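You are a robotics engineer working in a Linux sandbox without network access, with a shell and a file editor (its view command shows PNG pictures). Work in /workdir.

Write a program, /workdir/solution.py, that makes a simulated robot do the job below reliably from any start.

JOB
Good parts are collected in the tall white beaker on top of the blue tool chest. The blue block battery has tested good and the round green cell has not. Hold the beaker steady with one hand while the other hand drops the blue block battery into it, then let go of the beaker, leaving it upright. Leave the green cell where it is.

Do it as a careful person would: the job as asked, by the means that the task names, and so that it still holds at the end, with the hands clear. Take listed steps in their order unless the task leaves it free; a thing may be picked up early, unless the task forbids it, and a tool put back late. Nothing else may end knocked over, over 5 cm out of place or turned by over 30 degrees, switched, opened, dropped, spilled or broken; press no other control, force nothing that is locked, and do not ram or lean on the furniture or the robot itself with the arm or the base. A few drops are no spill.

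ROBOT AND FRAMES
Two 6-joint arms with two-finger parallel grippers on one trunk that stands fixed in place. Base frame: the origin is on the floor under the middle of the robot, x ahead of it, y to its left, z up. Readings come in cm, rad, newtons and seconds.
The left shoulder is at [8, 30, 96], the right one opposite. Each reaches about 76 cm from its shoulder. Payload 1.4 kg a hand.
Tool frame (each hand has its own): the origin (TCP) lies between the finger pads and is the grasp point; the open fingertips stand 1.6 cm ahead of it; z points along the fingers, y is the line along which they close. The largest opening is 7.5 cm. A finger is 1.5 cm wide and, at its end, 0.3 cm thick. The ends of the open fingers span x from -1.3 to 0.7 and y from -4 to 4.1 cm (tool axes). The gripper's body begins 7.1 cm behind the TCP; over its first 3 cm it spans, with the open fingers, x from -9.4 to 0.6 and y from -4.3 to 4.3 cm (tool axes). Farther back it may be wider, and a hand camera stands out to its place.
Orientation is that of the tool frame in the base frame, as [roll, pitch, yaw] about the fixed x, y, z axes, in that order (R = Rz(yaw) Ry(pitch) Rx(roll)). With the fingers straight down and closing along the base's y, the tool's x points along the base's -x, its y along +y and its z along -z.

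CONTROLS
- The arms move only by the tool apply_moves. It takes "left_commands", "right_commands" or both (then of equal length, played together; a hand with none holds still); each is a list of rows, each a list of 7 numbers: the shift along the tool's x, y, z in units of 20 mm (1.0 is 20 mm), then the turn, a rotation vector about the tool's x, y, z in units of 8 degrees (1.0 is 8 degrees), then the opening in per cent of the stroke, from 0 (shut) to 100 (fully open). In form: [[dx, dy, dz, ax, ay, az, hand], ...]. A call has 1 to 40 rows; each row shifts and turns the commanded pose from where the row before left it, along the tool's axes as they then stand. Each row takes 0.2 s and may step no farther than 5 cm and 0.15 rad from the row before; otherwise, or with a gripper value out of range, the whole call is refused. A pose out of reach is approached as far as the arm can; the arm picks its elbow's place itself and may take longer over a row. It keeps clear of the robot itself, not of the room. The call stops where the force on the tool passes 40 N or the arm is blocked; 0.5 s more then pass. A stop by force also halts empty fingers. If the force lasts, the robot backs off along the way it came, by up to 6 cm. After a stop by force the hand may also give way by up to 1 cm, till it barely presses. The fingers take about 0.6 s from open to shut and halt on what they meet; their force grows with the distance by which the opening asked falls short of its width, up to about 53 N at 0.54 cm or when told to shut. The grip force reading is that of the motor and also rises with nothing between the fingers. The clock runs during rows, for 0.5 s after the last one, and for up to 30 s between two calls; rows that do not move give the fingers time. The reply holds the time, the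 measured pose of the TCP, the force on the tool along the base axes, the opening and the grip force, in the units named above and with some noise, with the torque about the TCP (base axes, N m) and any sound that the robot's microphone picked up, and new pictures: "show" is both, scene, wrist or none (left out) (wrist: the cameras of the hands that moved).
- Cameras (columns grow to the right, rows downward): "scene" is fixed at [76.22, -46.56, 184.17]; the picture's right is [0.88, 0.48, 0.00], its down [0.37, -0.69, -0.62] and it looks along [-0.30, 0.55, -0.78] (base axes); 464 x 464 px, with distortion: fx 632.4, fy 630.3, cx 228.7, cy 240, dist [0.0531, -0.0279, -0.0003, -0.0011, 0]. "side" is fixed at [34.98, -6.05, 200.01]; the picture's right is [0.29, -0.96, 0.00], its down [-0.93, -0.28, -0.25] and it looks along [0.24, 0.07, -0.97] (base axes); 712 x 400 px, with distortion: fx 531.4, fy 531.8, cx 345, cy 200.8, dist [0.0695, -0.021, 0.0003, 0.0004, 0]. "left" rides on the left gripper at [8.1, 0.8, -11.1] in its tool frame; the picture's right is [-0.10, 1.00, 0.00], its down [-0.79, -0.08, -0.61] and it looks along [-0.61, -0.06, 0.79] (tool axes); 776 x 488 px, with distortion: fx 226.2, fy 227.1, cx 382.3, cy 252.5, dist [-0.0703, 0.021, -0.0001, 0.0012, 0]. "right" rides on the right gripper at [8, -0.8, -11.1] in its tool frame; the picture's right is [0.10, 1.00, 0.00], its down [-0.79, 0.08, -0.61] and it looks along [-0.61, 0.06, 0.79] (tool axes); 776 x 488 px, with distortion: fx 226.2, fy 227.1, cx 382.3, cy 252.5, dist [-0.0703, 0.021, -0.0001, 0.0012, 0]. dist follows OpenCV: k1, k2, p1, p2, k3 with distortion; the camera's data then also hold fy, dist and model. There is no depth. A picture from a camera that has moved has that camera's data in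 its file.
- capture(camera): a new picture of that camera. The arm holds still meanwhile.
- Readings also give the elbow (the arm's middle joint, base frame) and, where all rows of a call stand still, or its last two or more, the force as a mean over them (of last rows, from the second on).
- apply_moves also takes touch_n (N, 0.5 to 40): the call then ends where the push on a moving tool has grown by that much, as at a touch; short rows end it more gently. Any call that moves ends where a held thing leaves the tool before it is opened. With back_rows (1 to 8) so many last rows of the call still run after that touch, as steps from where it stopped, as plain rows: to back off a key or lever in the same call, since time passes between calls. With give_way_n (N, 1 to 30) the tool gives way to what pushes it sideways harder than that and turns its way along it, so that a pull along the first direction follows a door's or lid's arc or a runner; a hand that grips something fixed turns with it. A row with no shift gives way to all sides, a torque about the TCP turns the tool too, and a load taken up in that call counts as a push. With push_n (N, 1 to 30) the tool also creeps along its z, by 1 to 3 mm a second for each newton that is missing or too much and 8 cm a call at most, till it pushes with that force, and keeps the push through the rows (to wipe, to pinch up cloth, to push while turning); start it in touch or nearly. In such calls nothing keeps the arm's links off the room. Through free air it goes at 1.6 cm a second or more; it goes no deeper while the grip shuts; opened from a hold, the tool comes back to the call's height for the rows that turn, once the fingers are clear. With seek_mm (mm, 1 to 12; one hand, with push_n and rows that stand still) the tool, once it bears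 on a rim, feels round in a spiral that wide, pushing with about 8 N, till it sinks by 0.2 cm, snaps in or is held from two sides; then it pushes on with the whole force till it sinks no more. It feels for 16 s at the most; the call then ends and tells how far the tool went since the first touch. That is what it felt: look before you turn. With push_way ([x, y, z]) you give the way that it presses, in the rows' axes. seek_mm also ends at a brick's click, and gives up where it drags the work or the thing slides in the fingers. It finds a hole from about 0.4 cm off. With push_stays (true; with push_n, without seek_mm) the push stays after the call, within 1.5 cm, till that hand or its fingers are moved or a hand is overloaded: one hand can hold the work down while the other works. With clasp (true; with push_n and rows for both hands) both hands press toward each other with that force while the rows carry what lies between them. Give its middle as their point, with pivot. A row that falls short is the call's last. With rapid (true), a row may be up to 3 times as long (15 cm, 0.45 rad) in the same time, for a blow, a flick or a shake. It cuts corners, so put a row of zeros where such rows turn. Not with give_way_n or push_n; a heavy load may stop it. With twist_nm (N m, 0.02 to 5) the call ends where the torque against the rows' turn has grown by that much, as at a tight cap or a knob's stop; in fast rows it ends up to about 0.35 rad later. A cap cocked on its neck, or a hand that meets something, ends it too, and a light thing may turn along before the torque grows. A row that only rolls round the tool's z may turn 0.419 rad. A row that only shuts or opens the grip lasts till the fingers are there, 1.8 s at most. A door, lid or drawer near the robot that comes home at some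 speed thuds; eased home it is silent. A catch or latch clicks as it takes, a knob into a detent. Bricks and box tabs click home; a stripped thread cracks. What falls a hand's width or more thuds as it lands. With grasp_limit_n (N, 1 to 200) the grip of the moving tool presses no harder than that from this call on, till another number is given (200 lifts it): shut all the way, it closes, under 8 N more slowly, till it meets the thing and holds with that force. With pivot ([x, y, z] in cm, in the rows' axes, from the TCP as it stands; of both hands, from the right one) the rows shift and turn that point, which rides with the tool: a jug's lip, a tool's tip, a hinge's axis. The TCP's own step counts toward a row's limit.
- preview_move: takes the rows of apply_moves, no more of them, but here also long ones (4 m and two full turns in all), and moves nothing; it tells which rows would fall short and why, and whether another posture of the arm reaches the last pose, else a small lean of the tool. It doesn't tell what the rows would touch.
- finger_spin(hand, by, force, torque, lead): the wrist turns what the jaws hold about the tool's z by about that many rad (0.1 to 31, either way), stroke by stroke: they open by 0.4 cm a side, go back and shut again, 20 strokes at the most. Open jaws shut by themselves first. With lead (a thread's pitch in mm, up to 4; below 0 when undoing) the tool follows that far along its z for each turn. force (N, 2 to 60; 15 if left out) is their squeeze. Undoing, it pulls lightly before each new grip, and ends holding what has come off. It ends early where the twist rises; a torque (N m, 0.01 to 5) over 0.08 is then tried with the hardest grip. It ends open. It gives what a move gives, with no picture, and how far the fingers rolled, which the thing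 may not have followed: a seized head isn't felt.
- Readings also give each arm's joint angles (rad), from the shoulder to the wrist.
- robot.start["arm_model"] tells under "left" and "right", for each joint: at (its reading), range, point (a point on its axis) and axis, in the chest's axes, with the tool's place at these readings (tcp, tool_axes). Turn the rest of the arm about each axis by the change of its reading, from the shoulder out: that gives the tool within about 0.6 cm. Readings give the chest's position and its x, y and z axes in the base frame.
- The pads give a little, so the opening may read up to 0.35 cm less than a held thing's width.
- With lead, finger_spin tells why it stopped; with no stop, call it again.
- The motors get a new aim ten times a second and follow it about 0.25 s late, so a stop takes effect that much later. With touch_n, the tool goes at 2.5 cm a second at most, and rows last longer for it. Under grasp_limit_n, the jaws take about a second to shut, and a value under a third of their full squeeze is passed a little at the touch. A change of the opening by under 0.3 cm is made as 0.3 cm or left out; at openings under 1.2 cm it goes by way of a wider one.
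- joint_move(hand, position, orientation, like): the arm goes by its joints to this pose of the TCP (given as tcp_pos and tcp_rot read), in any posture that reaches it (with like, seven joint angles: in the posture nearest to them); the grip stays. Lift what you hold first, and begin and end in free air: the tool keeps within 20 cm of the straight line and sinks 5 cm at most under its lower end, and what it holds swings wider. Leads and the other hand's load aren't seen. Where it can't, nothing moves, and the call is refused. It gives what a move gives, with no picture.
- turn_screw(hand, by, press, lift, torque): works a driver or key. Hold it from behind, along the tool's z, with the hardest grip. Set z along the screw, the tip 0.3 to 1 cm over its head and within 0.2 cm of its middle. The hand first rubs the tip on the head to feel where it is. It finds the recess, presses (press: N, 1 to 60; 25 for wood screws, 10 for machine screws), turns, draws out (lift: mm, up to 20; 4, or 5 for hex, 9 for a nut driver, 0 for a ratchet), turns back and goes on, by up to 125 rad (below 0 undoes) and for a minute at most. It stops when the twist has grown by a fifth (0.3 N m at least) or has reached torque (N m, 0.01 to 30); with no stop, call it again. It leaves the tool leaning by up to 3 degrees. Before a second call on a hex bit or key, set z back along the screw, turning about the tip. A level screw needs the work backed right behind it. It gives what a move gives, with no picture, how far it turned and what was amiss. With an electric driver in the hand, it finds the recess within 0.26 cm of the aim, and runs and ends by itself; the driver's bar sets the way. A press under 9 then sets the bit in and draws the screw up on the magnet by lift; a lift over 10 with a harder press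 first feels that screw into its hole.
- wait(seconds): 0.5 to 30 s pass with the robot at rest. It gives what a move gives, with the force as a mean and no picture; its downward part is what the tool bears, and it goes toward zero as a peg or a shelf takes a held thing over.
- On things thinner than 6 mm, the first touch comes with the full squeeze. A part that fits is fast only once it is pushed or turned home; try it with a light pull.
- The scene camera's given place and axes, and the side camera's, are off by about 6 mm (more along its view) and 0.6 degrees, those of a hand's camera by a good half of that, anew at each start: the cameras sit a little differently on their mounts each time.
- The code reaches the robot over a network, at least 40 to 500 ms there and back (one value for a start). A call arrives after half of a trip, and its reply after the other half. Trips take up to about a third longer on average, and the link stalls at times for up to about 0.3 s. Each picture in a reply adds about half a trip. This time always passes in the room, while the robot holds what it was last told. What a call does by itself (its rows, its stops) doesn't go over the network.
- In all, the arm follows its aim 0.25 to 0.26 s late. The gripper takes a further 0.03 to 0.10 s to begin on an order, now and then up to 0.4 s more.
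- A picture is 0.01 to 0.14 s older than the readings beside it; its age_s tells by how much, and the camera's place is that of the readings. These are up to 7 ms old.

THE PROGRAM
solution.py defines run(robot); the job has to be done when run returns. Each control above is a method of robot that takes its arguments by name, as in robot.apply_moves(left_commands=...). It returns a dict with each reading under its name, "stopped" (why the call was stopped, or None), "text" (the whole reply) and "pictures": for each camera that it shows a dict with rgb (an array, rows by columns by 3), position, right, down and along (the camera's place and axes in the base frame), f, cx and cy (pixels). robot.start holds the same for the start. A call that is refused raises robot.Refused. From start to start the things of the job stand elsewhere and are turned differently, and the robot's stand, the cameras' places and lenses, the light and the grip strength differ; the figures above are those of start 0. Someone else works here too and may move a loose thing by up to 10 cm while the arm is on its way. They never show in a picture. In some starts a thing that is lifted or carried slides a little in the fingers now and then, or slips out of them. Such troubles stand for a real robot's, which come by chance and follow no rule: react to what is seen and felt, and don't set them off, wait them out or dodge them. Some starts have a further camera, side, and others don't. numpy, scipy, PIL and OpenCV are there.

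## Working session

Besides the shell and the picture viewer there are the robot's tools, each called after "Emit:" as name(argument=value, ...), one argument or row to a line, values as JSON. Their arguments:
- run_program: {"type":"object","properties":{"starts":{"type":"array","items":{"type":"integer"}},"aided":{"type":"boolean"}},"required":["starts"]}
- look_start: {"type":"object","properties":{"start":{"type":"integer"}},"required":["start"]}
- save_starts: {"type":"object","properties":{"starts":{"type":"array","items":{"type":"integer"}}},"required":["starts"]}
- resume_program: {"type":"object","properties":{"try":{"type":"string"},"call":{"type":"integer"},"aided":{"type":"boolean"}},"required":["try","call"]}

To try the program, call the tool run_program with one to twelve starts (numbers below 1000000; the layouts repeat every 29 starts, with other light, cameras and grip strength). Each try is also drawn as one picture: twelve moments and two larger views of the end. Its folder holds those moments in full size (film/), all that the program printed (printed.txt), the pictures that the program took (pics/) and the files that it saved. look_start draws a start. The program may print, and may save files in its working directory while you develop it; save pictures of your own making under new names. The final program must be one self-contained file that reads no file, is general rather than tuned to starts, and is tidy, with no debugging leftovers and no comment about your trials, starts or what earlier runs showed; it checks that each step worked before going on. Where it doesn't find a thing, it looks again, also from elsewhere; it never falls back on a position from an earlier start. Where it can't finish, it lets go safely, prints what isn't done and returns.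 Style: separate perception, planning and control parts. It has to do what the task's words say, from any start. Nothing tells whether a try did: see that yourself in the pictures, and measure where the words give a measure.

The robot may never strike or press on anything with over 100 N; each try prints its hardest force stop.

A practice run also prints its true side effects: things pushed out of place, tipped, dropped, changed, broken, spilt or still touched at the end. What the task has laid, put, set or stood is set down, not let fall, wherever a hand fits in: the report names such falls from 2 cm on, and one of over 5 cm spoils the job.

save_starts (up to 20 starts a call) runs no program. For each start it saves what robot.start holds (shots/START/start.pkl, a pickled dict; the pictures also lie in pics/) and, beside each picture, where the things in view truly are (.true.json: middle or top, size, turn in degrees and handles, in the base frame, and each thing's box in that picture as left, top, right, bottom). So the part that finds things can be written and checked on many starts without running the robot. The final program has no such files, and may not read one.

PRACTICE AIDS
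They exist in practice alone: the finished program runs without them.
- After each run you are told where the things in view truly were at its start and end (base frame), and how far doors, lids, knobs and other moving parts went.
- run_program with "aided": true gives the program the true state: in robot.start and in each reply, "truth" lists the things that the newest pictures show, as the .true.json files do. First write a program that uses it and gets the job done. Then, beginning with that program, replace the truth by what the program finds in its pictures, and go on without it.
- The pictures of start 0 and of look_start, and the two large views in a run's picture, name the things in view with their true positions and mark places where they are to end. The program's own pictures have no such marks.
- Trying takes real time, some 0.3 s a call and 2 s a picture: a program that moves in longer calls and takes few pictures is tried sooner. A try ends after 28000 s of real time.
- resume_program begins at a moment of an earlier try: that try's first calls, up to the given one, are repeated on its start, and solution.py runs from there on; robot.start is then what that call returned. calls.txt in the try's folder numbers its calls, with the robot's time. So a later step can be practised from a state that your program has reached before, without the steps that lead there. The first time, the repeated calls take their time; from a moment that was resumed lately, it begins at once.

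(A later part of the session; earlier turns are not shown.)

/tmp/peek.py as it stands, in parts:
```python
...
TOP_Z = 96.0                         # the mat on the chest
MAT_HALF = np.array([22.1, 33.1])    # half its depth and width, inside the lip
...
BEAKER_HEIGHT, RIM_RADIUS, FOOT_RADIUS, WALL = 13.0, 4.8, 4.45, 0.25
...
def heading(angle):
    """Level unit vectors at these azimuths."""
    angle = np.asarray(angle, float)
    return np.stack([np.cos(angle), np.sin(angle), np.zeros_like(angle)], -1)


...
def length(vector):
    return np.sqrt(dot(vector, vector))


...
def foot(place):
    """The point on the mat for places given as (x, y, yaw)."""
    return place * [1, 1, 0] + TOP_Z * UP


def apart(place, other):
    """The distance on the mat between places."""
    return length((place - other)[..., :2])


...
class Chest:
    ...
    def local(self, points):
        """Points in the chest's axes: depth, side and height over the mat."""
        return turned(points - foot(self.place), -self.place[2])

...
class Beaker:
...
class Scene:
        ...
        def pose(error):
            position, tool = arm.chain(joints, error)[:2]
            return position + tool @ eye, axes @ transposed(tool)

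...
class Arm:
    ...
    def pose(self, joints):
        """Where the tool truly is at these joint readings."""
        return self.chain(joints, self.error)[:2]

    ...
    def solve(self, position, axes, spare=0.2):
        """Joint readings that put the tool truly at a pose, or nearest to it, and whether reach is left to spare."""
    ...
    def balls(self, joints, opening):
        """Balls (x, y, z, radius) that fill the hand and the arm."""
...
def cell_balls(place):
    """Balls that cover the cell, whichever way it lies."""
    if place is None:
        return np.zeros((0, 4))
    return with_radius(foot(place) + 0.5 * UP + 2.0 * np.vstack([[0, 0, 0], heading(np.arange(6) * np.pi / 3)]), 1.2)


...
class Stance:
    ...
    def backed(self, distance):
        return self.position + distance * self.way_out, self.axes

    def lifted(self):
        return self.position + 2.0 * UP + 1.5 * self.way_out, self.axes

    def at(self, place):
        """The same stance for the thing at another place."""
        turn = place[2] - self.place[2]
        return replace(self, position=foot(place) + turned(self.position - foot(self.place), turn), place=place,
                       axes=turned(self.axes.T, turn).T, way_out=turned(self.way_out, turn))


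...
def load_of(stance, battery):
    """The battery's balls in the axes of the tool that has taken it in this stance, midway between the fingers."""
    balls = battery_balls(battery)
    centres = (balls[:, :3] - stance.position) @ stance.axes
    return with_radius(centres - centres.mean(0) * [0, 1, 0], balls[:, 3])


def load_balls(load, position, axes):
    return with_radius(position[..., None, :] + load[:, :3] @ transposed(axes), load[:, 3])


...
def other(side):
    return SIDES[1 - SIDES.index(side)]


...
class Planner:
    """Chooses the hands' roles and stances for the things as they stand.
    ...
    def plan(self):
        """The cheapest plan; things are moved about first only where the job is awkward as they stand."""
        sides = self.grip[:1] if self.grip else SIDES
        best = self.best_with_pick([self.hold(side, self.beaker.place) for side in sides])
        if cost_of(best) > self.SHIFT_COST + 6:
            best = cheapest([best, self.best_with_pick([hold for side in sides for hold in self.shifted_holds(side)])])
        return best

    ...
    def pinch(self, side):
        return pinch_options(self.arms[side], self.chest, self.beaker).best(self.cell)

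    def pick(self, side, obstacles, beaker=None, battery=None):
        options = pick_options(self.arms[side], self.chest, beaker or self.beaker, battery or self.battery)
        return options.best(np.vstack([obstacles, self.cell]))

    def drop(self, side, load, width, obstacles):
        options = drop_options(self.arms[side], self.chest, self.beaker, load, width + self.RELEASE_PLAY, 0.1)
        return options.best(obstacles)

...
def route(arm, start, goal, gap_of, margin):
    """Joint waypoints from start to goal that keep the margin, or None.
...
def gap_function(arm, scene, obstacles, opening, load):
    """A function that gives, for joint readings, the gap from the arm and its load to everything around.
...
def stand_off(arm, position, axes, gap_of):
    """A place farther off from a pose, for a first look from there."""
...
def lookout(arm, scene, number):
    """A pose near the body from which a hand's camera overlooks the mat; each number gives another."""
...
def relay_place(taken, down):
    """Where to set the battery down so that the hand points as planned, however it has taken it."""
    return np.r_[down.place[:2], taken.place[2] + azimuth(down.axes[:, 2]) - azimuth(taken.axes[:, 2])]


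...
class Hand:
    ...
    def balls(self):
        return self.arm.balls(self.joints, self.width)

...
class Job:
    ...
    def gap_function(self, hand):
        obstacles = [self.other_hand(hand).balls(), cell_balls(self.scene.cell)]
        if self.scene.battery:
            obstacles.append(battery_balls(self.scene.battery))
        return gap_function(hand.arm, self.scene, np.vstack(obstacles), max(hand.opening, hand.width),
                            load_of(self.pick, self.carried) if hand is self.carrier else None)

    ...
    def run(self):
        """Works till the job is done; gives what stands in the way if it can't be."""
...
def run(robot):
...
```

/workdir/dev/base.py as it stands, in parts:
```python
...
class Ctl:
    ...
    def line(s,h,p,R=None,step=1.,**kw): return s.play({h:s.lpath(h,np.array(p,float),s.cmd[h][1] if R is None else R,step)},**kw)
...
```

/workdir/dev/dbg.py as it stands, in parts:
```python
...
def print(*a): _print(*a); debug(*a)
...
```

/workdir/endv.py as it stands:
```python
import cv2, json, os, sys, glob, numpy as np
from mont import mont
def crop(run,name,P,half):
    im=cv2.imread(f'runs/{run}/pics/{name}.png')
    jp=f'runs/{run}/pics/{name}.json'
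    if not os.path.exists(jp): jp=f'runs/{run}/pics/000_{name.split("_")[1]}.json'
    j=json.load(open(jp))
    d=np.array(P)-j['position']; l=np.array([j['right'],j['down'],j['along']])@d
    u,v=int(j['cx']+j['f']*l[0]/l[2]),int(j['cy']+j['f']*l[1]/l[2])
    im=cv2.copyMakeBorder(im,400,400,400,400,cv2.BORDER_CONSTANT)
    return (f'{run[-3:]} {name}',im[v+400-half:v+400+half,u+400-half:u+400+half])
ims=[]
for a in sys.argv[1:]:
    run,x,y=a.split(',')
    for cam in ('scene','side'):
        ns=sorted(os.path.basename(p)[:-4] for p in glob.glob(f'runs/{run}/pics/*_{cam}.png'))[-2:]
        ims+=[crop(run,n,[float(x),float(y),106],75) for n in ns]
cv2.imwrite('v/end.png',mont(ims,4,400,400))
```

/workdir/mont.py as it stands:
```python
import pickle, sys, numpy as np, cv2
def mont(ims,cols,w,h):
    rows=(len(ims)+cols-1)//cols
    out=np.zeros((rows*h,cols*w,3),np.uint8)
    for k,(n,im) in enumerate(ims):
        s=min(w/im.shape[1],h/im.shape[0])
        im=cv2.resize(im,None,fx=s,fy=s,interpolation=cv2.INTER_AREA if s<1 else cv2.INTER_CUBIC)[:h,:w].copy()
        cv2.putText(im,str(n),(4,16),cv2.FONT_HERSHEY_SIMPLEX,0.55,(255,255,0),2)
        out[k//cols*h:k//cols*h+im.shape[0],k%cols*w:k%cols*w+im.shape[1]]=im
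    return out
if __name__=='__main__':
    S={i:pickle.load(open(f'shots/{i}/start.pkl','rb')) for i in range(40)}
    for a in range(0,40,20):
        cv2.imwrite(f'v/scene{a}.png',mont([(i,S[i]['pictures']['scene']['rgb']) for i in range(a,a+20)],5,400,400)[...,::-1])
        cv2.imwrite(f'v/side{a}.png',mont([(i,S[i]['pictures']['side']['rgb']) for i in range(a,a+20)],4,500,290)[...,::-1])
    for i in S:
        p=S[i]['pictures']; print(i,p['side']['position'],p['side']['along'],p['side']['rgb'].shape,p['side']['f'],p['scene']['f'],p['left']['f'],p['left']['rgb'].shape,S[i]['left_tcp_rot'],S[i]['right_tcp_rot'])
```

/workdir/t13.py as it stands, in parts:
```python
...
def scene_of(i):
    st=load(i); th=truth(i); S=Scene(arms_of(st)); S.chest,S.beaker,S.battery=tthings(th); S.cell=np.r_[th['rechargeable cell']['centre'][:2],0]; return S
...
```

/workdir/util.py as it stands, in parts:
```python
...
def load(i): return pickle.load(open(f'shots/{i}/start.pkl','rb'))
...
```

View /workdir/runs/036_start380/film.png

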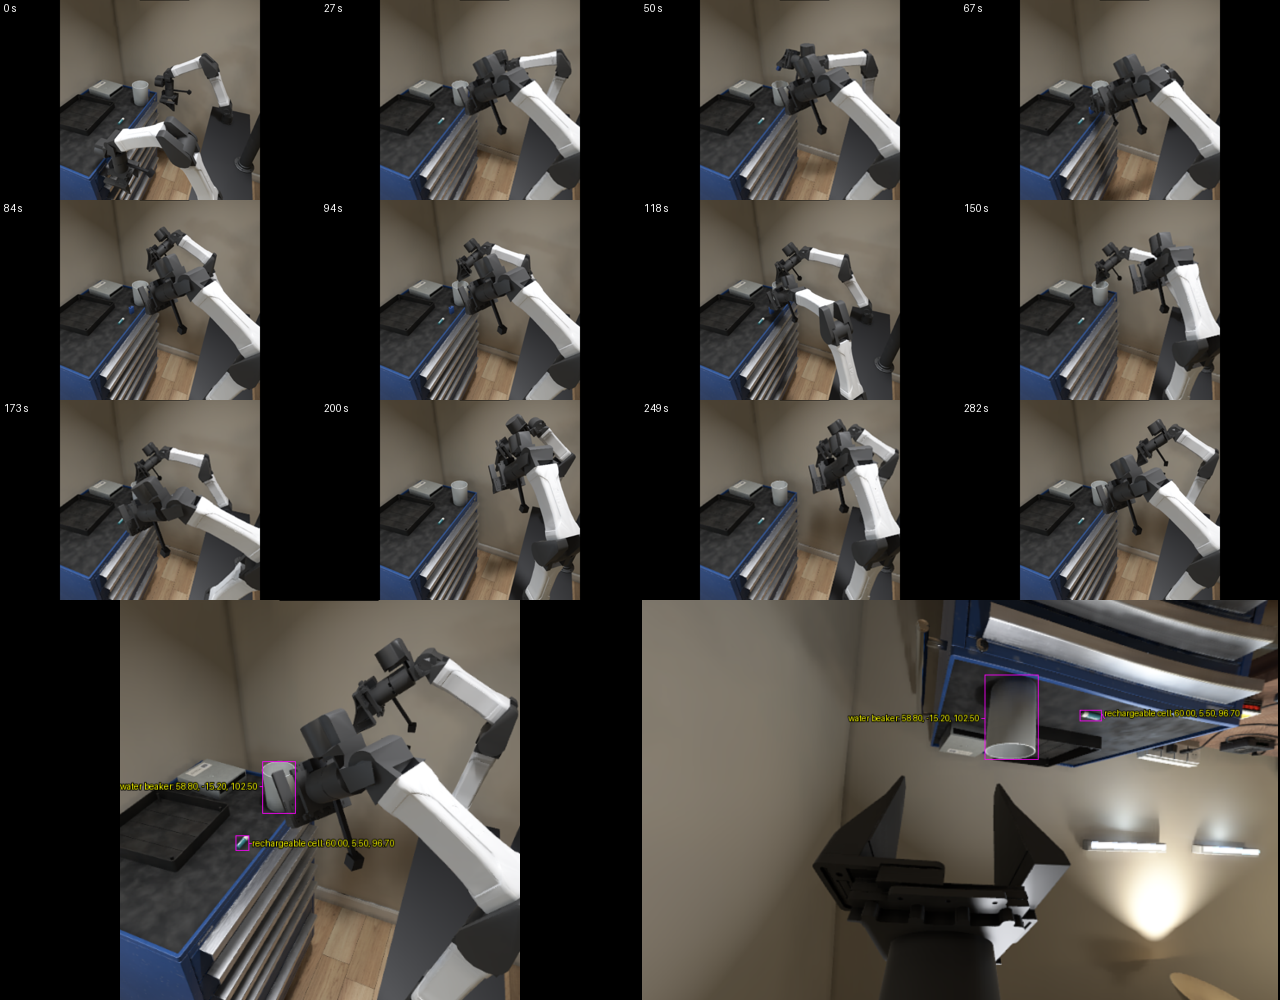

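```bash
cd /workdir && python3 endv.py 036_start376,70.9,-1.2; sed -n 50,100p runs/036_start380/calls.txt | tr '\n' ';'; ls runs/036_start380/pics | grep png | tr '\n' ' '; cat rp.py | head -40; cat t22.py
```

```text
50 104.4 s apply_moves;51 104.4 s capture;52 104.5 s capture;53 104.6 s capture;54 112.2 s apply_moves;55 112.3 s capture;56 112.4 s capture;57 112.5 s capture;58 117.6 s apply_moves;59 117.7 s capture;60 117.8 s capture;61 117.8 s capture;62 123.8 s apply_moves;63 126.2 s apply_moves;64 128.4 s apply_moves;65 131.2 s apply_moves;66 132.7 s wait;67 136.5 s apply_moves;68 138.3 s apply_moves;69 138.3 s capture;70 138.4 s capture;71 138.6 s capture;72 149.5 s apply_moves;73 149.6 s capture;74 149.7 s capture;75 149.8 s capture;76 162.2 s apply_moves;77 162.3 s capture;78 162.4 s capture;79 162.5 s capture;80 172.9 s apply_moves;81 175.5 s apply_moves;82 177.5 s apply_moves;83 180.9 s apply_moves;84 182.7 s apply_moves;85 182.7 s capture;86 182.8 s capture;87 182.9 s capture;88 183.0 s capture;89 197.9 s apply_moves;90 200.3 s apply_moves;91 200.4 s capture;92 200.5 s capture;93 200.6 s capture;94 200.7 s capture;95 215.3 s apply_moves;96 218.7 s apply_moves;97 218.8 s capture;98 218.8 s capture;99 218.9 s capture;100 219.0 s capture;000_left.png 000_right.png 000_scene.png 000_side.png 001_scene.png 002_side.png 006_scene.png 007_side.png 008_left.png 009_right.png 012_scene.png 013_side.png 014_right.png 017_scene.png 018_side.png 019_right.png 028_scene.png 029_side.png 030_right.png 041_scene.png 042_side.png 043_left.png 044_right.png 047_scene.png 048_side.png 049_right.png 052_scene.png 053_side.png 054_right.png 057_scene.png 058_side.png 059_right.png 064_scene.png 065_side.png 066_right.png 069_scene.png 070_side.png 071_left.png 073_scene.png 074_side.png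 075_left.png 085_scene.png 086_side.png 087_left.png 090_scene.png 091_side.png 092_left.png 095_scene.png 096_side.png 097_left.png 105_scene.png 106_side.png 107_left.png 108_right.png 112_scene.png 113_side.png 114_left.png 115_right.png 119_scene.png 120_side.png 121_left.png 122_right.png 127_scene.png 128_side.png 129_left.png 130_right.png 134_scene.png 135_side.png 136_left.png 137_right.png 141_scene.png 142_side.png 143_left.png 144_right.png from lib import *
def replay(run,want=(),s=1,verbose=True,crop=None,hook=None):
    L=pickle.load(open(f'runs/{run}/log.pkl','rb')); S=Scene(arms_of(L[0][1])); V={}; ims=[]; acc=S.accept
    def accept(fit,things): S.lastfit=fit; acc(fit,things)
    S.accept=accept
    for k,e in enumerate(L):
        if e[0]=='view':
            p=dict(e[2]); p['rgb']=cv2.imdecode(p['rgb'],1); v=S.view(e[1],p,e[3]); v.rgb=p['rgb']; v.t=e[5]; v.truth=e[4]; v.postures=e[3]; V[k]=v
        elif e[0]=='find_chest': S.find_chest([V[i] for i in e[1]])
        elif e[0]=='find_cell': S.find_cell([V[i] for i in e[1]])
        elif e[0]=='forget_battery': S.forget_battery()
        elif e[0]=='expect': S.expect(Beaker(e[2]) if e[1]=='beaker' else Battery(e[2],e[3]))
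        elif e[0]=='update':
            vs=[V[i] for i in e[1]]; S.lastfit=None
            if hook: hook(S,vs,e[2],k)
            seen,hid=S.update(vs,e[2]); f=S.lastfit
            if verbose: print(k,'t=%.0f'%vs[-1].t,[v.name for v in vs],''.join(sorted(x[:3] for x in seen)),*(t.place[:2] for t in (S.beaker,S.battery) if t),S.battery and S.battery.size[2],' '.join(f'{q[0][:2]}.{q[1][:3]} {f.met[q]}/{f.in_view[q]}' for q in f.met) if f else '-')
            if k in want:
                for v in vs: ims.append((f'{k} {v.name}',draw(v,v.rgb,v.pose(S.belief[v.name]),[S.chest,S.beaker,S.battery],s)))
    return S,ims
if __name__=='__main__':
    want=eval(sys.argv[2]) if len(sys.argv)>2 else ()
    S,ims=replay(sys.argv[1],want)
    if ims: cv2.imwrite('v/m.png',mont(ims,2,776,488)[...,::-1])
# carry routes: where does the battery pass?
from t13 import *

def travel(arm,q,position,axes,gap_of):
    goal=arm.solve(position,axes)[0]
    for m in (4.0,2.5,1.5,0.8):
        w=route(gap_of,q,goal,m)
        if w: return w,m
    return None,None
def gapf(S,arm,otherballs,opening,load):
    return Surroundings(arm,S,np.vstack([otherballs,cell_balls(S.cell)]),opening,load)
def trace(arm,qs,ld):
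    path=np.vstack([np.linspace(a,b,30) for a,b in zip(qs,qs[1:])]); return load_balls(ld,*arm.pose(path))[...,:3].mean(-2)
def sim(i):
    S=scene_of(i); P=Planner(S); p=P.plan(); A=S.arms[p.holder]; D=S.arms[other(p.holder)]; out=[]; t0=time.time()
    b0=S.battery.place
    if p.relay:
        ob=D.balls(D.solve(*lookout(D,S,0))[0],7.5); pk=P.pick(p.holder,ob); ld=load_of(pk,S.battery); down=pk.at(relay_place(pk,p.relay))
        q=A.solve(*pk.lifted())[0]; w,m=travel(A,q,*down.lifted(),gapf(S,A,ob,2.6,ld)); out.append((trace(A,[q]+w,ld),m))
        S.battery=replace(S.battery,place=down.place)
    S.beaker=Beaker(p.held_at); P=Planner(S)
    hb=A.balls(A.solve(*p.pinch.at(p.held_at).backed(0))[0],0.5); pk=P.pick(D.side,hb); w=(2.55 if abs(pk.axes[:,1]@heading(S.battery.place[2]))>.7 else 1.7); ld=load_of(pk,S.battery); dr=P.drop(D.side,ld,w,hb)
    g=gapf(S,D,hb,w,ld); q=D.solve(*pk.lifted())[0]; pos,ax=dr.backed(4.0)
    w1,m1=travel(D,q,stand_off(g,pos,ax),ax,g); w2,m2=travel(D,w1[-1],pos,ax,g)
    out.append((trace(D,[q]+w1+w2,ld),(m1,m2,len(w1))))
    return i,S,b0,out,time.time()-t0
if __name__=='__main__':
    from multiprocessing import Pool
    R=Pool(2).map(sim,eval(sys.argv[1])); ims=[]; k=6
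    for i,S,b0,out,t in R:
        im=np.full((300,420,3),255,np.uint8); px=lambda p:(int(210-k*S.chest.local(foot(p))[1]),int(130-k*S.chest.local(foot(p))[0]))
        cv2.rectangle(im,(int(210-k*MAT_HALF[1]),int(130-k*MAT_HALF[0])),(int(210+k*MAT_HALF[1]),int(130+k*MAT_HALF[0])),(200,0,0),1)
        cv2.circle(im,px(S.beaker.place),int(k*RIM_RADIUS),(0,0,0),1); cv2.circle(im,px(S.cell),int(k*1.2),(0,160,0),-1); cv2.circle(im,px(b0),k,(255,0,0),-1)
        o=''
        for tr,m in out:
            for a,b in zip(tr,tr[1:]): h=np.clip((a[2]-TOP_Z)/25,0,1); cv2.line(im,px(a),px(b),(0,int(200*(1-h)),int(255*h)),2)
            ins=(MAT_HALF-np.abs(S.chest.local(tr)[:,:2])).min(-1); hi=tr[:,2]>TOP_Z+8
            o+=f' | m{m} cell {apart(tr,S.cell).min():.1f} inside {ins.min():.1f} high-inside {ins[hi].min() if hi.any() else 99:.1f} top {tr[:,2].max()-TOP_Z:.0f} len {length(np.diff(tr,axis=0)).sum():.0f}'
        print(i,o,'%.1fs'%t); cv2.putText(im,str(i),(5,20),0,0.7,(0,0,0),2); ims.append(im)
    while len(ims)%5: ims.append(ims[0]*0)
    cv2.imwrite('v/m.png',np.vstack([np.hstack(ims[j:j+5]) for j in range(0,len(ims),5)]))
```

View /workdir/v/end.png

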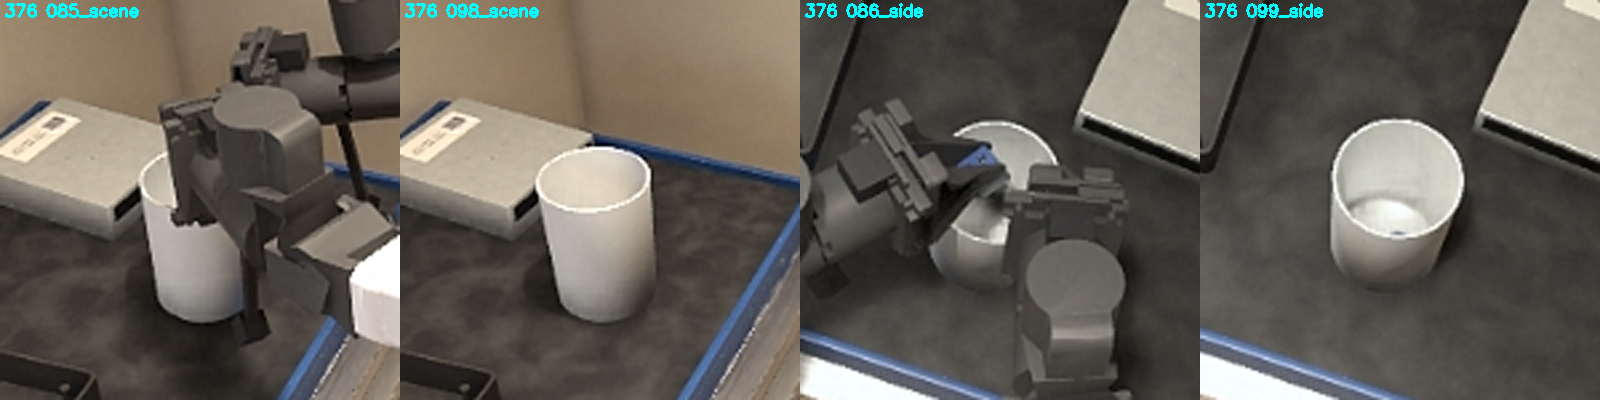

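```bash
cd /workdir && python3 - <<'EOF'
import cv2, json, os, numpy as np
from mont import mont
def crop(run,name,P,half):
    im=cv2.imread(f'runs/{run}/pics/{name}.png')
    jp=f'runs/{run}/pics/{name}.json'
    if not os.path.exists(jp): jp=f'runs/{run}/pics/000_{name.split("_")[1]}.json'
    j=json.load(open(jp))
    d=np.array(P)-j['position']; l=np.array([j['right'],j['down'],j['along']])@d
    u,v=int(j['cx']+j['f']*l[0]/l[2]),int(j['cy']+j['f']*l[1]/l[2])
    im=cv2.copyMakeBorder(im,400,400,400,400,cv2.BORDER_CONSTANT)
    return (f'{run[-3:]} {name}',im[v+400-half:v+400+half,u+400-half:u+400+half])
r='036_start380';P=[56,-4,98]
ims=[crop(r,n,P,90) for n in ('029_side','042_side','074_side','086_side')]+[crop(r,n,P,70) for n in ('028_scene','041_scene','073_scene','085_scene')]
ims+=[(n,cv2.imread(f'runs/{r}/pics/{n}.png')[:,144:632]) for n in ('030_right','044_right','075_left','087_left')]
cv2.imwrite('v/m.png',mont(ims,4,420,420))
EOF
cat runs/036_start380/pics/087_left.json; cat runs/036_start380/pics/075_left.json; sed -n 15,36p runs/036_start380/calls.txt | tr '\n' ';'
```

```text
{"position": [24.74, 24.38, 121.03], "right": [0.6425, 0.7551, 0.1298], "down": [-0.0989, -0.0863, 0.9914], "along": [0.7599, -0.6498, 0.0192], "f": 226.2, "cx": 382.3, "cy": 252.5, "fy": 227.1, "dist": [-0.0703, 0.021, -0.0001, 0.0012, 0], "model": "radial", "age_s": 0.035}{"position": [42.71, 2.79, 102.05], "right": [0.3933, 0.9109, 0.1246], "down": [-0.189, -0.0526, 0.9805], "along": [0.8998, -0.4092, 0.1515], "f": 226.2, "cx": 382.3, "cy": 252.5, "fy": 227.1, "dist": [-0.0703, 0.021, -0.0001, 0.0012, 0], "model": "radial", "age_s": 0.035}15 32.2 s capture;16 32.3 s capture;17 38.2 s apply_moves;18 40.4 s apply_moves;19 42.3 s apply_moves;20 49.8 s apply_moves;21 55.1 s apply_moves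;22 55.2 s capture;23 55.3 s capture;24 55.4 s capture;25 59.1 s apply_moves;26 60.9 s apply_moves;27 62.7 s apply_moves;28 64.2 s apply_moves;29 66.8 s apply_moves;30 72.1 s apply_moves;31 73.7 s apply_moves;32 73.7 s capture;33 73.8 s capture;34 73.9 s capture;35 74.0 s capture;36 83.6 s apply_moves;
```

View /workdir/v/m.png

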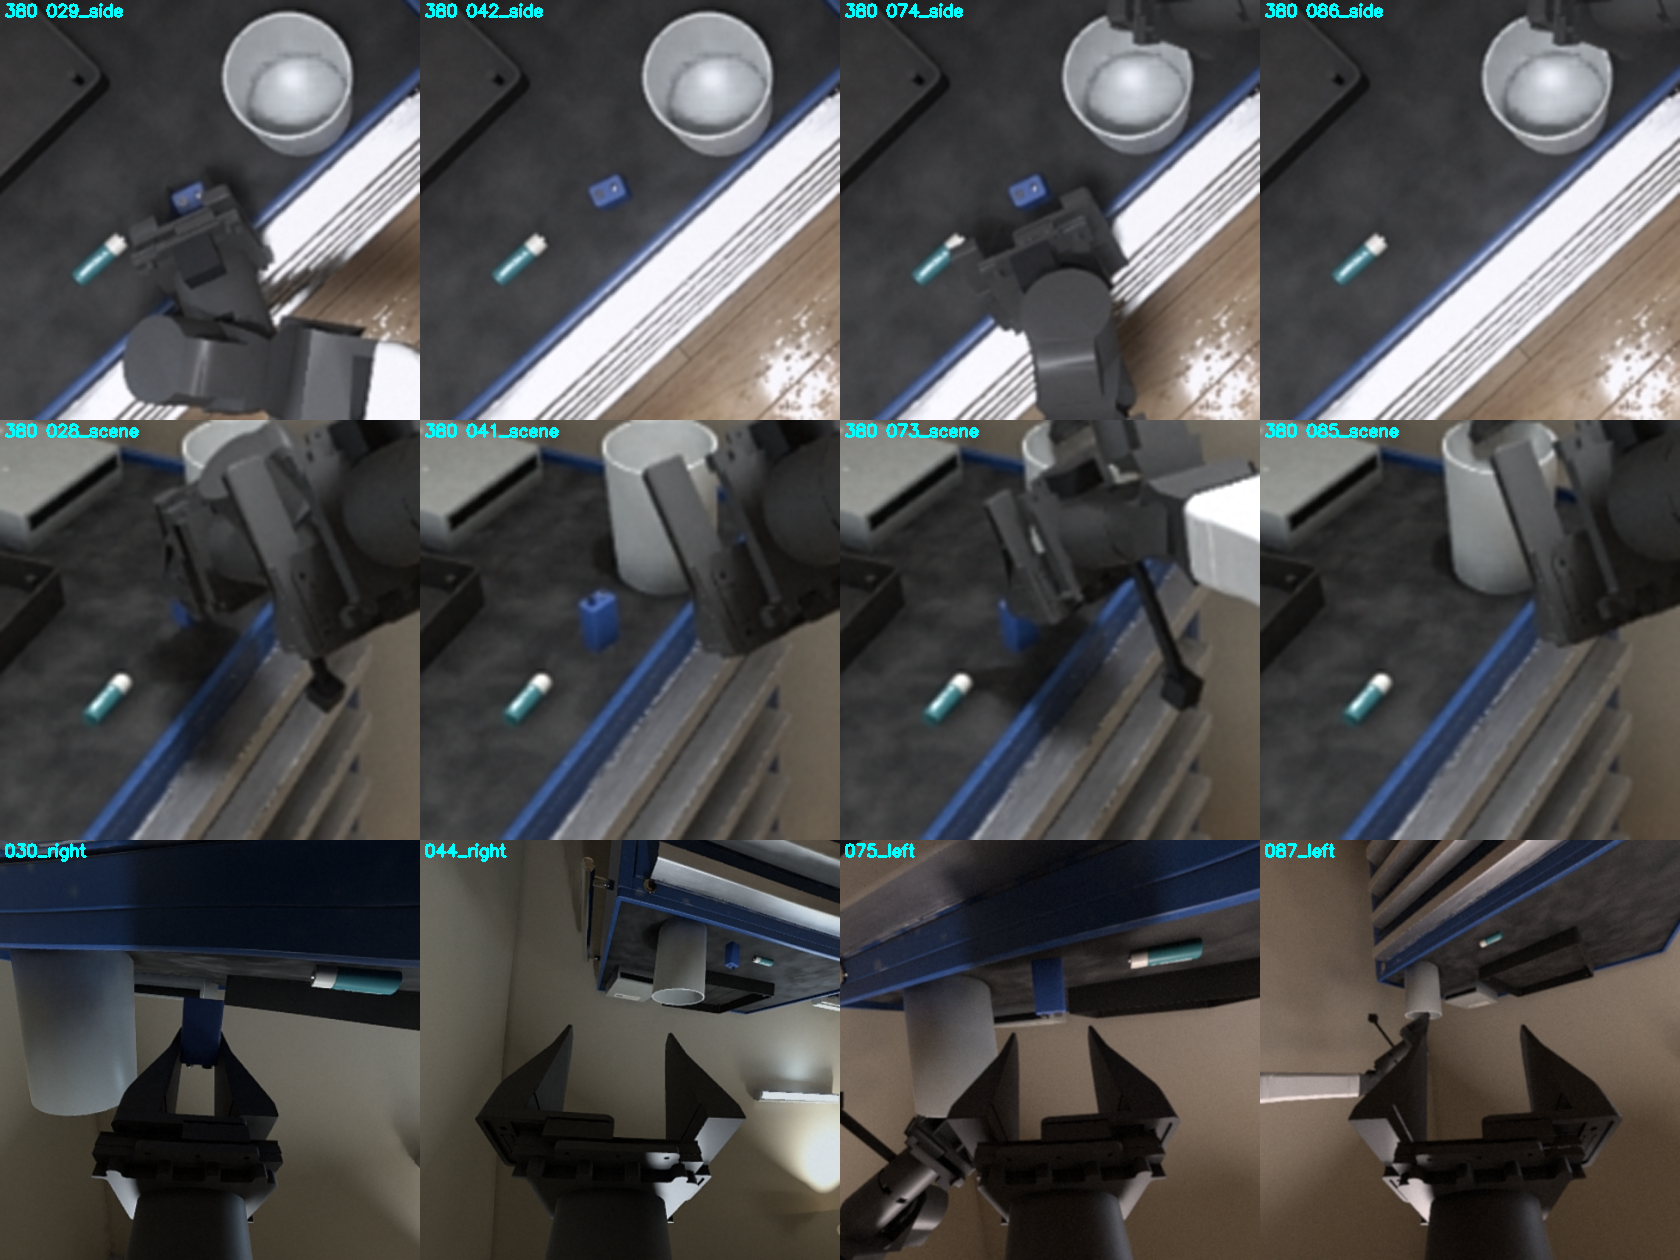

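```bash
cd /workdir && cat > solution.py <<'EOF'
def run(robot):
    s = robot.start
    print({k: s[k] for k in s if k.startswith("left_") and "joint" not in k}, s["time"])
    for c in ("left", "side", "scene"):
        r = robot.capture(camera=c)
        print(c, [t for t in r.get("truth", []) if "battery" in str(t)][:1])
EOF
```

```text
(no output)
```

Emit:
resume_program(
  try="036_start380",
  call=64,
  aided=true,
)

```text
start 380: the program ran to its end; ended at 129 s after 3 calls; force stops 0; side effects: water jug is still touched; block battery is still touched; picture: runs/037_start380/film.png
truly, at the start (base frame, cm): block battery middle [57.6, -24.1, 98.4], turned 104.0 degrees; water beaker middle [58.4, -15.4, 102.5], turned -172.0 degrees; rechargeable cell middle [60.0, 5.5, 96.7], turned -90.0 degrees; top tool chest drawer middle [66.1, 5.0, 87.2], slid to 0.0 (shut 0.0, open 37.5); second tool chest drawer middle [66.1, 5.0, 77.9], slid to 0.0 (shut 0.0, open 37.5); third tool chest drawer middle [66.1, 5.0, 68.5], slid to 0.0 (shut 0.0, open 37.5)
truly, at the end (base frame, cm): block battery middle [57.4, -3.5, 100.7], turned 72.0 degrees; water beaker middle [58.5, -15.3, 102.6], turned -172.0 degrees; rechargeable cell middle [60.0, 5.5, 96.7], turned -90.0 degrees; top tool chest drawer middle [66.1, 5.0, 87.2], slid to 0.0 (shut 0.0, open 37.5); disc drive middle [85.9, -18.0, 98.0], turned -95.0 degrees; second tool chest drawer middle [66.1, 5.0, 77.9], slid to 0.0 (shut 0.0, open 37.5); console top shell middle [83.0, 8.5, 97.9], turned -87.0 degrees; third tool chest drawer middle [66.1, 5.0, 68.5], slid to 0.0 (shut 0.0, open 37.5); fourth tool chest drawer middle [66.1, 5.0, 59.2], slid to 0.0 (shut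 0.0, open 37.5)
truly, parts that move: top tool chest drawer slides from 0 (shut) to 375 (open) mm: 0 at the start, 0 to 0 on the way, 0 at the end; second tool chest drawer slides from 0 (shut) to 375 (open) mm: 0 at the start, 0 to 0 on the way, 0 at the end; third tool chest drawer slides from 0 (shut) to 375 (open) mm: 0 at the start, 0 to 0 on the way, 0 at the end; fourth tool chest drawer slides from 0 (shut) to 375 (open) mm: 0 at the start, 0 to 0 on the way, 0 at the end
{'left_tcp_pos': [57.28, -3.62, 102.4], 'left_tcp_rot': [3.049, 1.053, 2.695], 'left_force': [0.3, -0.3, -3.0], 'left_ft_torque': [-0.03, -0.07, 0.02], 'left_gripper_width': 2.58, 'left_grip_force': 35.9, 'left_elbow': [20.42, 19.22, 116.99]} 128.4
left [{'name': 'block battery', 'centre': [57.4, -3.5, 100.7], 'size': [2.6, 1.8, 4.8], 'yaw': 72.0, 'tilt': 1, 'foot_top_z': [98.2, 103.1]}]
side [{'name': 'block battery', 'centre': [57.4, -3.5, 100.7], 'size': [2.6, 1.8, 4.8], 'yaw': 72.0, 'tilt': 1, 'foot_top_z': [98.2, 103.1]}]
scene [{'name': 'block battery', 'centre': [57.4, -3.5, 100.7], 'size': [2.6, 1.8, 4.8], 'yaw': 72.0, 'tilt': 1, 'foot_top_z': [98.2, 103.1]}]
```

Emit:
resume_program(
  try="036_start380",
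  call=65,
  aided=true,
)

```text
start 380: the program ran to its end; ended at 132 s after 3 calls; force stops 0; side effects: water jug is still touched; picture: runs/038_start380/film.png
truly, at the start (base frame, cm): block battery middle [57.6, -24.1, 98.4], turned 104.0 degrees; water beaker middle [58.4, -15.4, 102.5], turned -172.0 degrees; rechargeable cell middle [60.0, 5.5, 96.7], turned -90.0 degrees; top tool chest drawer middle [66.1, 5.0, 87.2], slid to 0.0 (shut 0.0, open 37.5); second tool chest drawer middle [66.1, 5.0, 77.9], slid to 0.0 (shut 0.0, open 37.5); third tool chest drawer middle [66.1, 5.0, 68.5], slid to 0.0 (shut 0.0, open 37.5)
truly, at the end (base frame, cm): block battery middle [38.4, -5.4, 25.7], turned 66.0 degrees; water beaker middle [58.5, -15.3, 102.6], turned -172.0 degrees; rechargeable cell middle [60.0, 5.5, 96.7], turned -90.0 degrees; disc drive middle [85.9, -18.0, 98.0], turned -95.0 degrees; top tool chest drawer middle [66.1, 5.0, 87.2], slid to 0.0 (shut 0.0, open 37.5); console top shell middle [83.0, 8.5, 97.9], turned -87.0 degrees; second tool chest drawer middle [66.1, 5.0, 77.9], slid to 0.0 (shut 0.0, open 37.5)
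truly, parts that move: top tool chest drawer slides from 0 (shut) to 375 (open) mm: 0 at the start, 0 to 0 on the way, 0 at the end; second tool chest drawer slides from 0 (shut) to 375 (open) mm: 0 at the start, 0 to 0 on the way, 0 at the end; third tool chest drawer slides from 0 (shut) to 375 (open) mm: 0 at the start, 0 to 0 on the way, 0 at the end; fourth tool chest drawer slides from 0 (shut) to 375 (open) mm: 0 at the start, 0 to 0 on the way, 0 at the end
{'left_tcp_pos': [56.5, -4.24, 114.37], 'left_tcp_rot': [-3.046, 1.196, 2.557], 'left_force': [-0.6, 0.0, -2.4], 'left_ft_torque': [-0.01, -0.05, -0.01], 'left_gripper_width': 0.31, 'left_grip_force': 0.1, 'left_elbow': [20.32, 20.92, 117.79]} 131.2
left [{'name': 'block battery', 'centre': [47.0, -8.7, 91.5], 'size': [2.6, 1.8, 4.8], 'yaw': -136.0, 'tilt': 89, 'foot_top_z': [90.1, 92.9]}]
side [{'name': 'block battery', 'centre': [43.7, -7.4, 76.4], 'size': [2.6, 1.8, 4.8], 'yaw': -7.0, 'tilt': 6, 'foot_top_z': [73.9, 79.0]}]
scene [{'name': 'block battery', 'centre': [39.8, -5.8, 42.9], 'size': [2.6, 1.8, 4.8], 'yaw': 58.0, 'tilt': 122, 'foot_top_z': [40.6, 45.3]}]
```

```bash
cd /workdir && cp old/final3.py solution.py && md5sum solution.py && ls runs | tail -3 && ls runs/037*/pics runs/038*/pics
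```

```text
5eca59436a23b5df807964b1a39de614  solution.py
036_start404
037_start380
038_start380
runs/037_start380/pics:
081_left.json
081_left.png
082_side.json
082_side.png
083_scene.json
083_scene.png

runs/038_start380/pics:
083_left.json
083_left.png
084_side.json
084_side.png
085_scene.json
085_scene.png
```

View /workdir/runs/037_start380/pics/081_left.png

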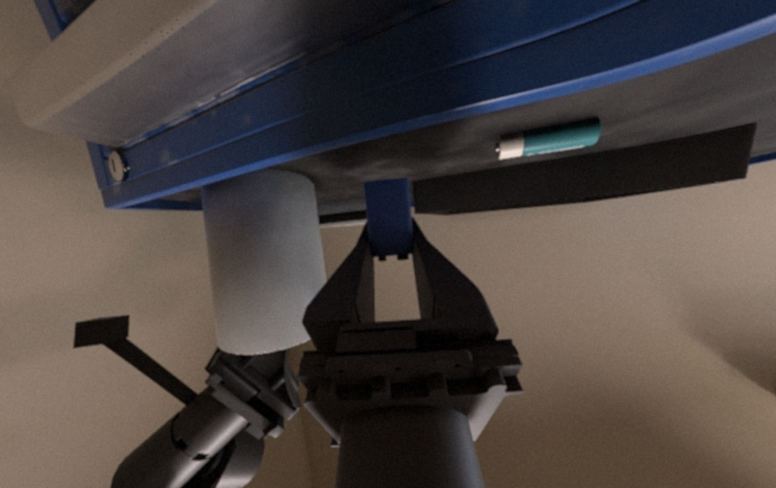

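```bash
cd /workdir && cat t13.py | head -40; cat lib.py | head -30; cat build.sh; cat > t23.py <<'EOF'
# expected loss of the carry routes if the battery slips at a random place on them
from t13 import *
from scipy.stats import norm
def travel(arm,q,position,axes,gap_of):
    goal=arm.solve(position,axes)[0]
    for m in (4.0,2.5,1.5,0.8):
        w=route(arm,q,goal,gap_of,m)
        if w: return w,m
    return None,None
def gapf(S,arm,otherballs,opening,load):
    return gap_function(arm,S,np.vstack([otherballs,cell_balls(S.cell)]),opening,load)
def trace(arm,qs,ld):
    path=np.vstack([np.linspace(a,b,30) for a,b in zip(qs,qs[1:])]); return load_balls(ld,*arm.pose(path))[...,:3].mean(-2)
def loss(S,tr):
    h=np.maximum(tr[:,2]-TOP_Z-2.2,0); sg=1.5+0.3*h; loc=S.chest.local(tr)
    off=norm.sf((MAT_HALF[0]+loc[:,0]+0.5)/sg)+norm.sf((MAT_HALF[1]-np.abs(loc[:,1])+0.5)/sg)
    cell=np.minimum(8/sg**2,1)*np.exp(-apart(tr,S.cell)**2/(2*sg**2+8))
    far=norm.sf(np.max([67-apart(tr,a.base) for a in S.arms.values()],0)/sg)
    p=np.minimum(off+cell+far,1)*(apart(tr,S.beaker.place)>3)
    ds=length(np.diff(tr,axis=0)); return [(x[1:]*(apart(tr,S.beaker.place)>3)[1:]*ds).sum() for x in (p,off,cell,far)]+[ds.sum()]
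def sim(i):
    S=scene_of(i); P=Planner(S); p=P.plan(); A=S.arms[p.holder]; D=S.arms[other(p.holder)]; out=[]; t0=time.time()
    b0=S.battery.place
    if p.relay:
        ob=D.balls(D.solve(*lookout(D,S,0))[0],7.5); pk=P.pick(p.holder,ob); ld=load_of(pk,S.battery); down=pk.at(relay_place(pk,p.relay))
        q=A.solve(*pk.lifted())[0]; w,m=travel(A,q,*down.lifted(),gapf(S,A,ob,2.6,ld)); out.append((trace(A,[q]+w,ld),m))
        S.battery=replace(S.battery,place=down.place)
    S.beaker=Beaker(p.held_at); P=Planner(S)
    hb=A.balls(A.solve(*p.pinch.at(p.held_at).backed(0))[0],0.5); pk=P.pick(D.side,hb); w=(2.55 if abs(pk.axes[:,1]@heading(S.battery.place[2]))>.7 else 1.7); ld=load_of(pk,S.battery); dr=P.drop(D.side,ld,w,hb)
    g=gapf(S,D,hb,w,ld); q=D.solve(*pk.lifted())[0]; pos,ax=dr.backed(4.0)
    w1,m1=travel(D,q,stand_off(D,pos,ax,g),ax,g); w2,m2=travel(D,w1[-1],pos,ax,g)
    out.append((trace(D,[q]+w1+w2,ld),(m1,m2,len(w1))))
    return i,S,b0,out,time.time()-t0
def report(R):
    ims=[]; k=6; tot=[]
    for i,S,b0,out,t in R:
        im=np.full((300,420,3),255,np.uint8); px=lambda p:(int(210-k*S.chest.local(foot(p))[1]),int(130-k*S.chest.local(foot(p))[0]))
        cv2.rectangle(im,(int(210-k*MAT_HALF[1]),int(130-k*MAT_HALF[0])),(int(210+k*MAT_HALF[1]),int(130+k*MAT_HALF[0])),(200,0,0),1)
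        cv2.circle(im,px(S.beaker.place),int(k*RIM_RADIUS),(0,0,0),1); cv2.circle(im,px(S.cell),int(k*1.2),(0,160,0),-1); cv2.circle(im,px(b0),k,(255,0,0),-1)
        o=''; L=0
        for tr,m in out:
            for a,b in zip(tr,tr[1:]): h=np.clip((a[2]-TOP_Z)/25,0,1); cv2.line(im,px(a),px(b),(0,int(200*(1-h)),int(255*h)),2)
            l=loss(S,tr); L=L+np.array(l); o+=f' | m{m} top {tr[:,2].max()-TOP_Z:.0f}'
        tot.append(L); print(i,'loss %.1f off %.1f cell %.1f far %.1f len %.0f'%tuple(L),o,'%.1fs'%t); cv2.putText(im,str(i),(5,20),0,0.7,(0,0,0),2); ims.append(im)
    tot=np.array(tot); print('mean',tot.mean(0).round(2),'fatal share',(tot[:,0]/tot[:,4]).mean().round(3))
    while len(ims)%5: ims.append(ims[0]*0)
    cv2.imwrite('v/m.png',np.vstack([np.hstack(ims[j:j+5]) for j in range(0,len(ims),5)]))
if __name__=='__main__':
    from multiprocessing import Pool
    report(Pool(2).map(sim,eval(sys.argv[1])))
EOF
timeout 550 python3 t23.py "range(29)"
```

```text
from lib import *
def marg(st,arm):
    b=min(arm.solve(*st.backed(d))[0][2] for d in (0,))-arm.CRANK; return 51.63*(1-np.cos(b/2))
def desc(st,arm): return 'm%.1f t%2.0f s%3.0f c%.1f'%(marg(st,arm),np.arccos(-st.axes[2,2])/DEG,((azimuth(st.axes[:,2])-arm.bearing_to(st.place)+np.pi)%(2*np.pi)-np.pi)/DEG,st.cost)
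def scene_of(i):
    st=load(i); th=truth(i); S=Scene(arms_of(st)); S.chest,S.beaker,S.battery=tthings(th); S.cell=np.r_[th['rechargeable cell']['centre'][:2],0]; return S
def show(i,S):
    t=time.time(); P=Planner(S); p=P.plan(); t=time.time()-t
    if not p: print(i,'NO PLAN',round(t,1),flush=True); return
    o=''; A=S.arms[p.holder]; D=S.arms[other(p.holder)]
    if p.relay: pk=P.pick(p.holder,P.cell); o=f'RELAY pick {desc(pk,A)} down {rel(S.chest,p.relay.place)} {desc(p.relay,A)}'; P.battery=replace(P.battery,place=p.relay.place)
    if apart(p.held_at,p.pinch.place)>0: o+=f' SHIFT {p.held_at-p.pinch.place}'; P.beaker=Beaker(p.held_at)
    hb=A.balls(A.solve(*p.pinch.at(p.held_at).backed(0))[0],0.5); pk=P.pick(D.side,hb); w=pk and (2.55 if abs(pk.axes[:,1]@heading(P.battery.place[2]))>.7 else 1.7); dr=pk and P.drop(D.side,load_of(pk,P.battery),w,hb)
    x=''
    if dr:
        ld=load_of(pk,P.battery); held=load_balls(ld,dr.position,dr.axes); x='h %.1f in %.1f gap %.1f'%(dr.position[2]-RIM_Z,RIM_RADIUS-WALL-(apart(held[:,:3],P.beaker.place)+held[:,3]).max(),ball_gap(D.balls(D.solve(*dr.backed(0))[0],dr.opening),hb))
    print(i,p.holder,'%.1f'%p.cost,'| pinch',desc(p.pinch,A),'| pick',pk and desc(pk,D),w,'| drop',dr and desc(dr,D),x,o,'(%.1fs)'%t,flush=True)
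if __name__=='__main__':
    for i in eval(sys.argv[1]): show(i,scene_of(i))
import os; os.environ['OMP_NUM_THREADS']='1'; os.environ['OPENBLAS_NUM_THREADS']='1'
from util import *
import time,sys
cv2.setNumThreads(1)
exec(compile(''.join(open(f).read() for f in sorted(glob.glob('dev/p[0-3]*.py'))),'parts','exec'))
np.set_printoptions(precision=2,suppress=True,linewidth=220)
def tthings(th):
    d=th['top tool chest drawer']; a=-np.array(d['axis']); a/=np.linalg.norm(a); h=np.array(d['handles'][0])+a*26.1; b=th['block battery']
    return Chest(np.r_[h[:2],azimuth(a)]),Beaker(np.r_[th['water beaker']['centre'][:2],0]),Battery(np.r_[b['centre'][:2],b['yaw']*DEG])
def arms_of(st): return {s:Arm(s,st['arm_model'][s],st['chest position']) for s in SIDES}
def postures_of(st): return {s:(np.delete(st[s+'_joint angles'],2),st[s+'_gripper_width']) for s in SIDES}
def rel(C,p): return C.local(foot(p))[:2]
def draw(view,rgb,pose,things,s=1):
    im=cv2.resize((255*(rgb/255.)**.75).astype(np.uint8),None,fx=s,fy=s,interpolation=cv2.INTER_CUBIC)
    for t,col in zip(things,[(255,255,0),(255,0,0),(0,255,0)]):
        if t is None: continue
        o=t.outline(t.place,pose[0]); px,n,sh=view.trace(o,pose); sh=sh&view.clear(pose[0],o.points,[x for x in things if x and x is not t and not isinstance(t,Beaker)])
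        for p,nn in zip(px[sh],n[sh]):
            p=(p+.5)*s-.5; cv2.line(im,tuple(np.rint(p).astype(int)),tuple(np.rint(p+nn*2).astype(int)),col,1)
    return im
cd /workdir; cat dev/p0_head.py dev/p1_percep.py dev/p1b_scene.py dev/p2_plan.py dev/p2b_stance.py dev/p3_route.py dev/p4_control.py dev/dbg.py > solution.py; echo "NO_SIDE=${1:-False}; SLIP=${2:-False}" >> solution.py; python3 -m py_compile solution.py
0 loss 7.1 off 2.8 cell 0.1 far 4.2 len 29  | m(4.0, 4.0, 2) top 22 0.6s
1 loss 5.8 off 4.9 cell 0.1 far 0.8 len 27  | m(4.0, 4.0, 2) top 22 0.5s
2 loss 4.9 off 3.0 cell 0.1 far 1.8 len 28  | m(4.0, 4.0, 2) top 22 0.5s
3 loss 12.2 off 12.1 cell 0.0 far 0.1 len 29  | m(4.0, 4.0, 2) top 19 0.9s
4 loss 6.2 off 4.3 cell 0.0 far 1.9 len 32  | m(4.0, 4.0, 2) top 20 0.7s
5 loss 33.9 off 21.4 cell 0.4 far 12.1 len 100  | m4.0 top 30 | m(4.0, 4.0, 2) top 23 1.9s
6 loss 9.3 off 7.2 cell 0.0 far 2.1 len 35  | m(4.0, 4.0, 2) top 20 0.6s
7 loss 2.7 off 2.4 cell 0.0 far 0.3 len 29  | m(4.0, 4.0, 2) top 22 0.5s
8 loss 7.1 off 3.2 cell 0.0 far 3.8 len 36  | m(4.0, 4.0, 2) top 24 0.5s
9 loss 38.9 off 20.3 cell 2.6 far 16.0 len 88  | m4.0 top 20 | m(4.0, 4.0, 2) top 24 1.7s
10 loss 9.0 off 3.5 cell 1.5 far 4.1 len 42  | m4.0 top 9 | m(4.0, 4.0, 2) top 23 1.1s
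11 loss 8.0 off 7.0 cell 0.1 far 0.9 len 32  | m(4.0, 4.0, 2) top 23 0.8s
12 loss 2.9 off 2.6 cell 0.0 far 0.3 len 31  | m(4.0, 4.0, 2) top 20 0.5s
13 loss 5.6 off 2.1 cell 0.0 far 3.5 len 32  | m(4.0, 4.0, 2) top 22 0.5s
14 loss 11.2 off 5.2 cell 0.0 far 6.0 len 28  | m(4.0, 4.0, 2) top 23 0.4s
15 loss 7.8 off 7.8 cell 0.0 far 0.0 len 29  | m(4.0, 4.0, 2) top 23 0.6s
16 loss 16.3 off 15.2 cell 1.1 far 0.0 len 80  | m4.0 top 18 | m(1.5, 4.0, 3) top 28 4.7s
17 loss 6.0 off 5.9 cell 0.0 far 0.1 len 29  | m(4.0, 4.0, 2) top 22 0.8s
18 loss 5.1 off 5.0 cell 0.0 far 0.1 len 32  | m(4.0, 4.0, 2) top 22 0.6s
19 loss 4.8 off 3.9 cell 0.0 far 0.9 len 30  | m(4.0, 4.0, 2) top 22 0.5s
20 loss 6.3 off 5.8 cell 0.0 far 0.5 len 28  | m(4.0, 4.0, 2) top 20 0.6s
21 loss 3.3 off 2.7 cell 0.1 far 0.6 len 27  | m(4.0, 4.0, 2) top 22 0.7s
22 loss 5.0 off 2.4 cell 0.0 far 2.6 len 31  | m(4.0, 4.0, 2) top 22 0.4s
23 loss 7.5 off 7.4 cell 0.0 far 0.1 len 30  | m(4.0, 4.0, 2) top 22 0.8s
24 loss 3.9 off 3.8 cell 0.0 far 0.1 len 32  | m(4.0, 4.0, 1) top 22 0.4s
25 loss 6.2 off 4.9 cell 0.0 far 1.2 len 31  | m(4.0, 4.0, 2) top 21 1.0s
26 loss 38.6 off 17.6 cell 1.3 far 19.7 len 86  | m4.0 top 29 | m(4.0, 4.0, 2) top 23 2.2s
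27 loss 9.8 off 9.8 cell 0.0 far 0.0 len 35  | m(4.0, 4.0, 2) top 25 0.5s
28 loss 9.6 off 4.4 cell 0.0 far 5.1 len 31  | m(4.0, 4.0, 2) top 25 0.5s
mean [10.17  6.84  0.26  3.07 38.93] fatal share 0.236
```

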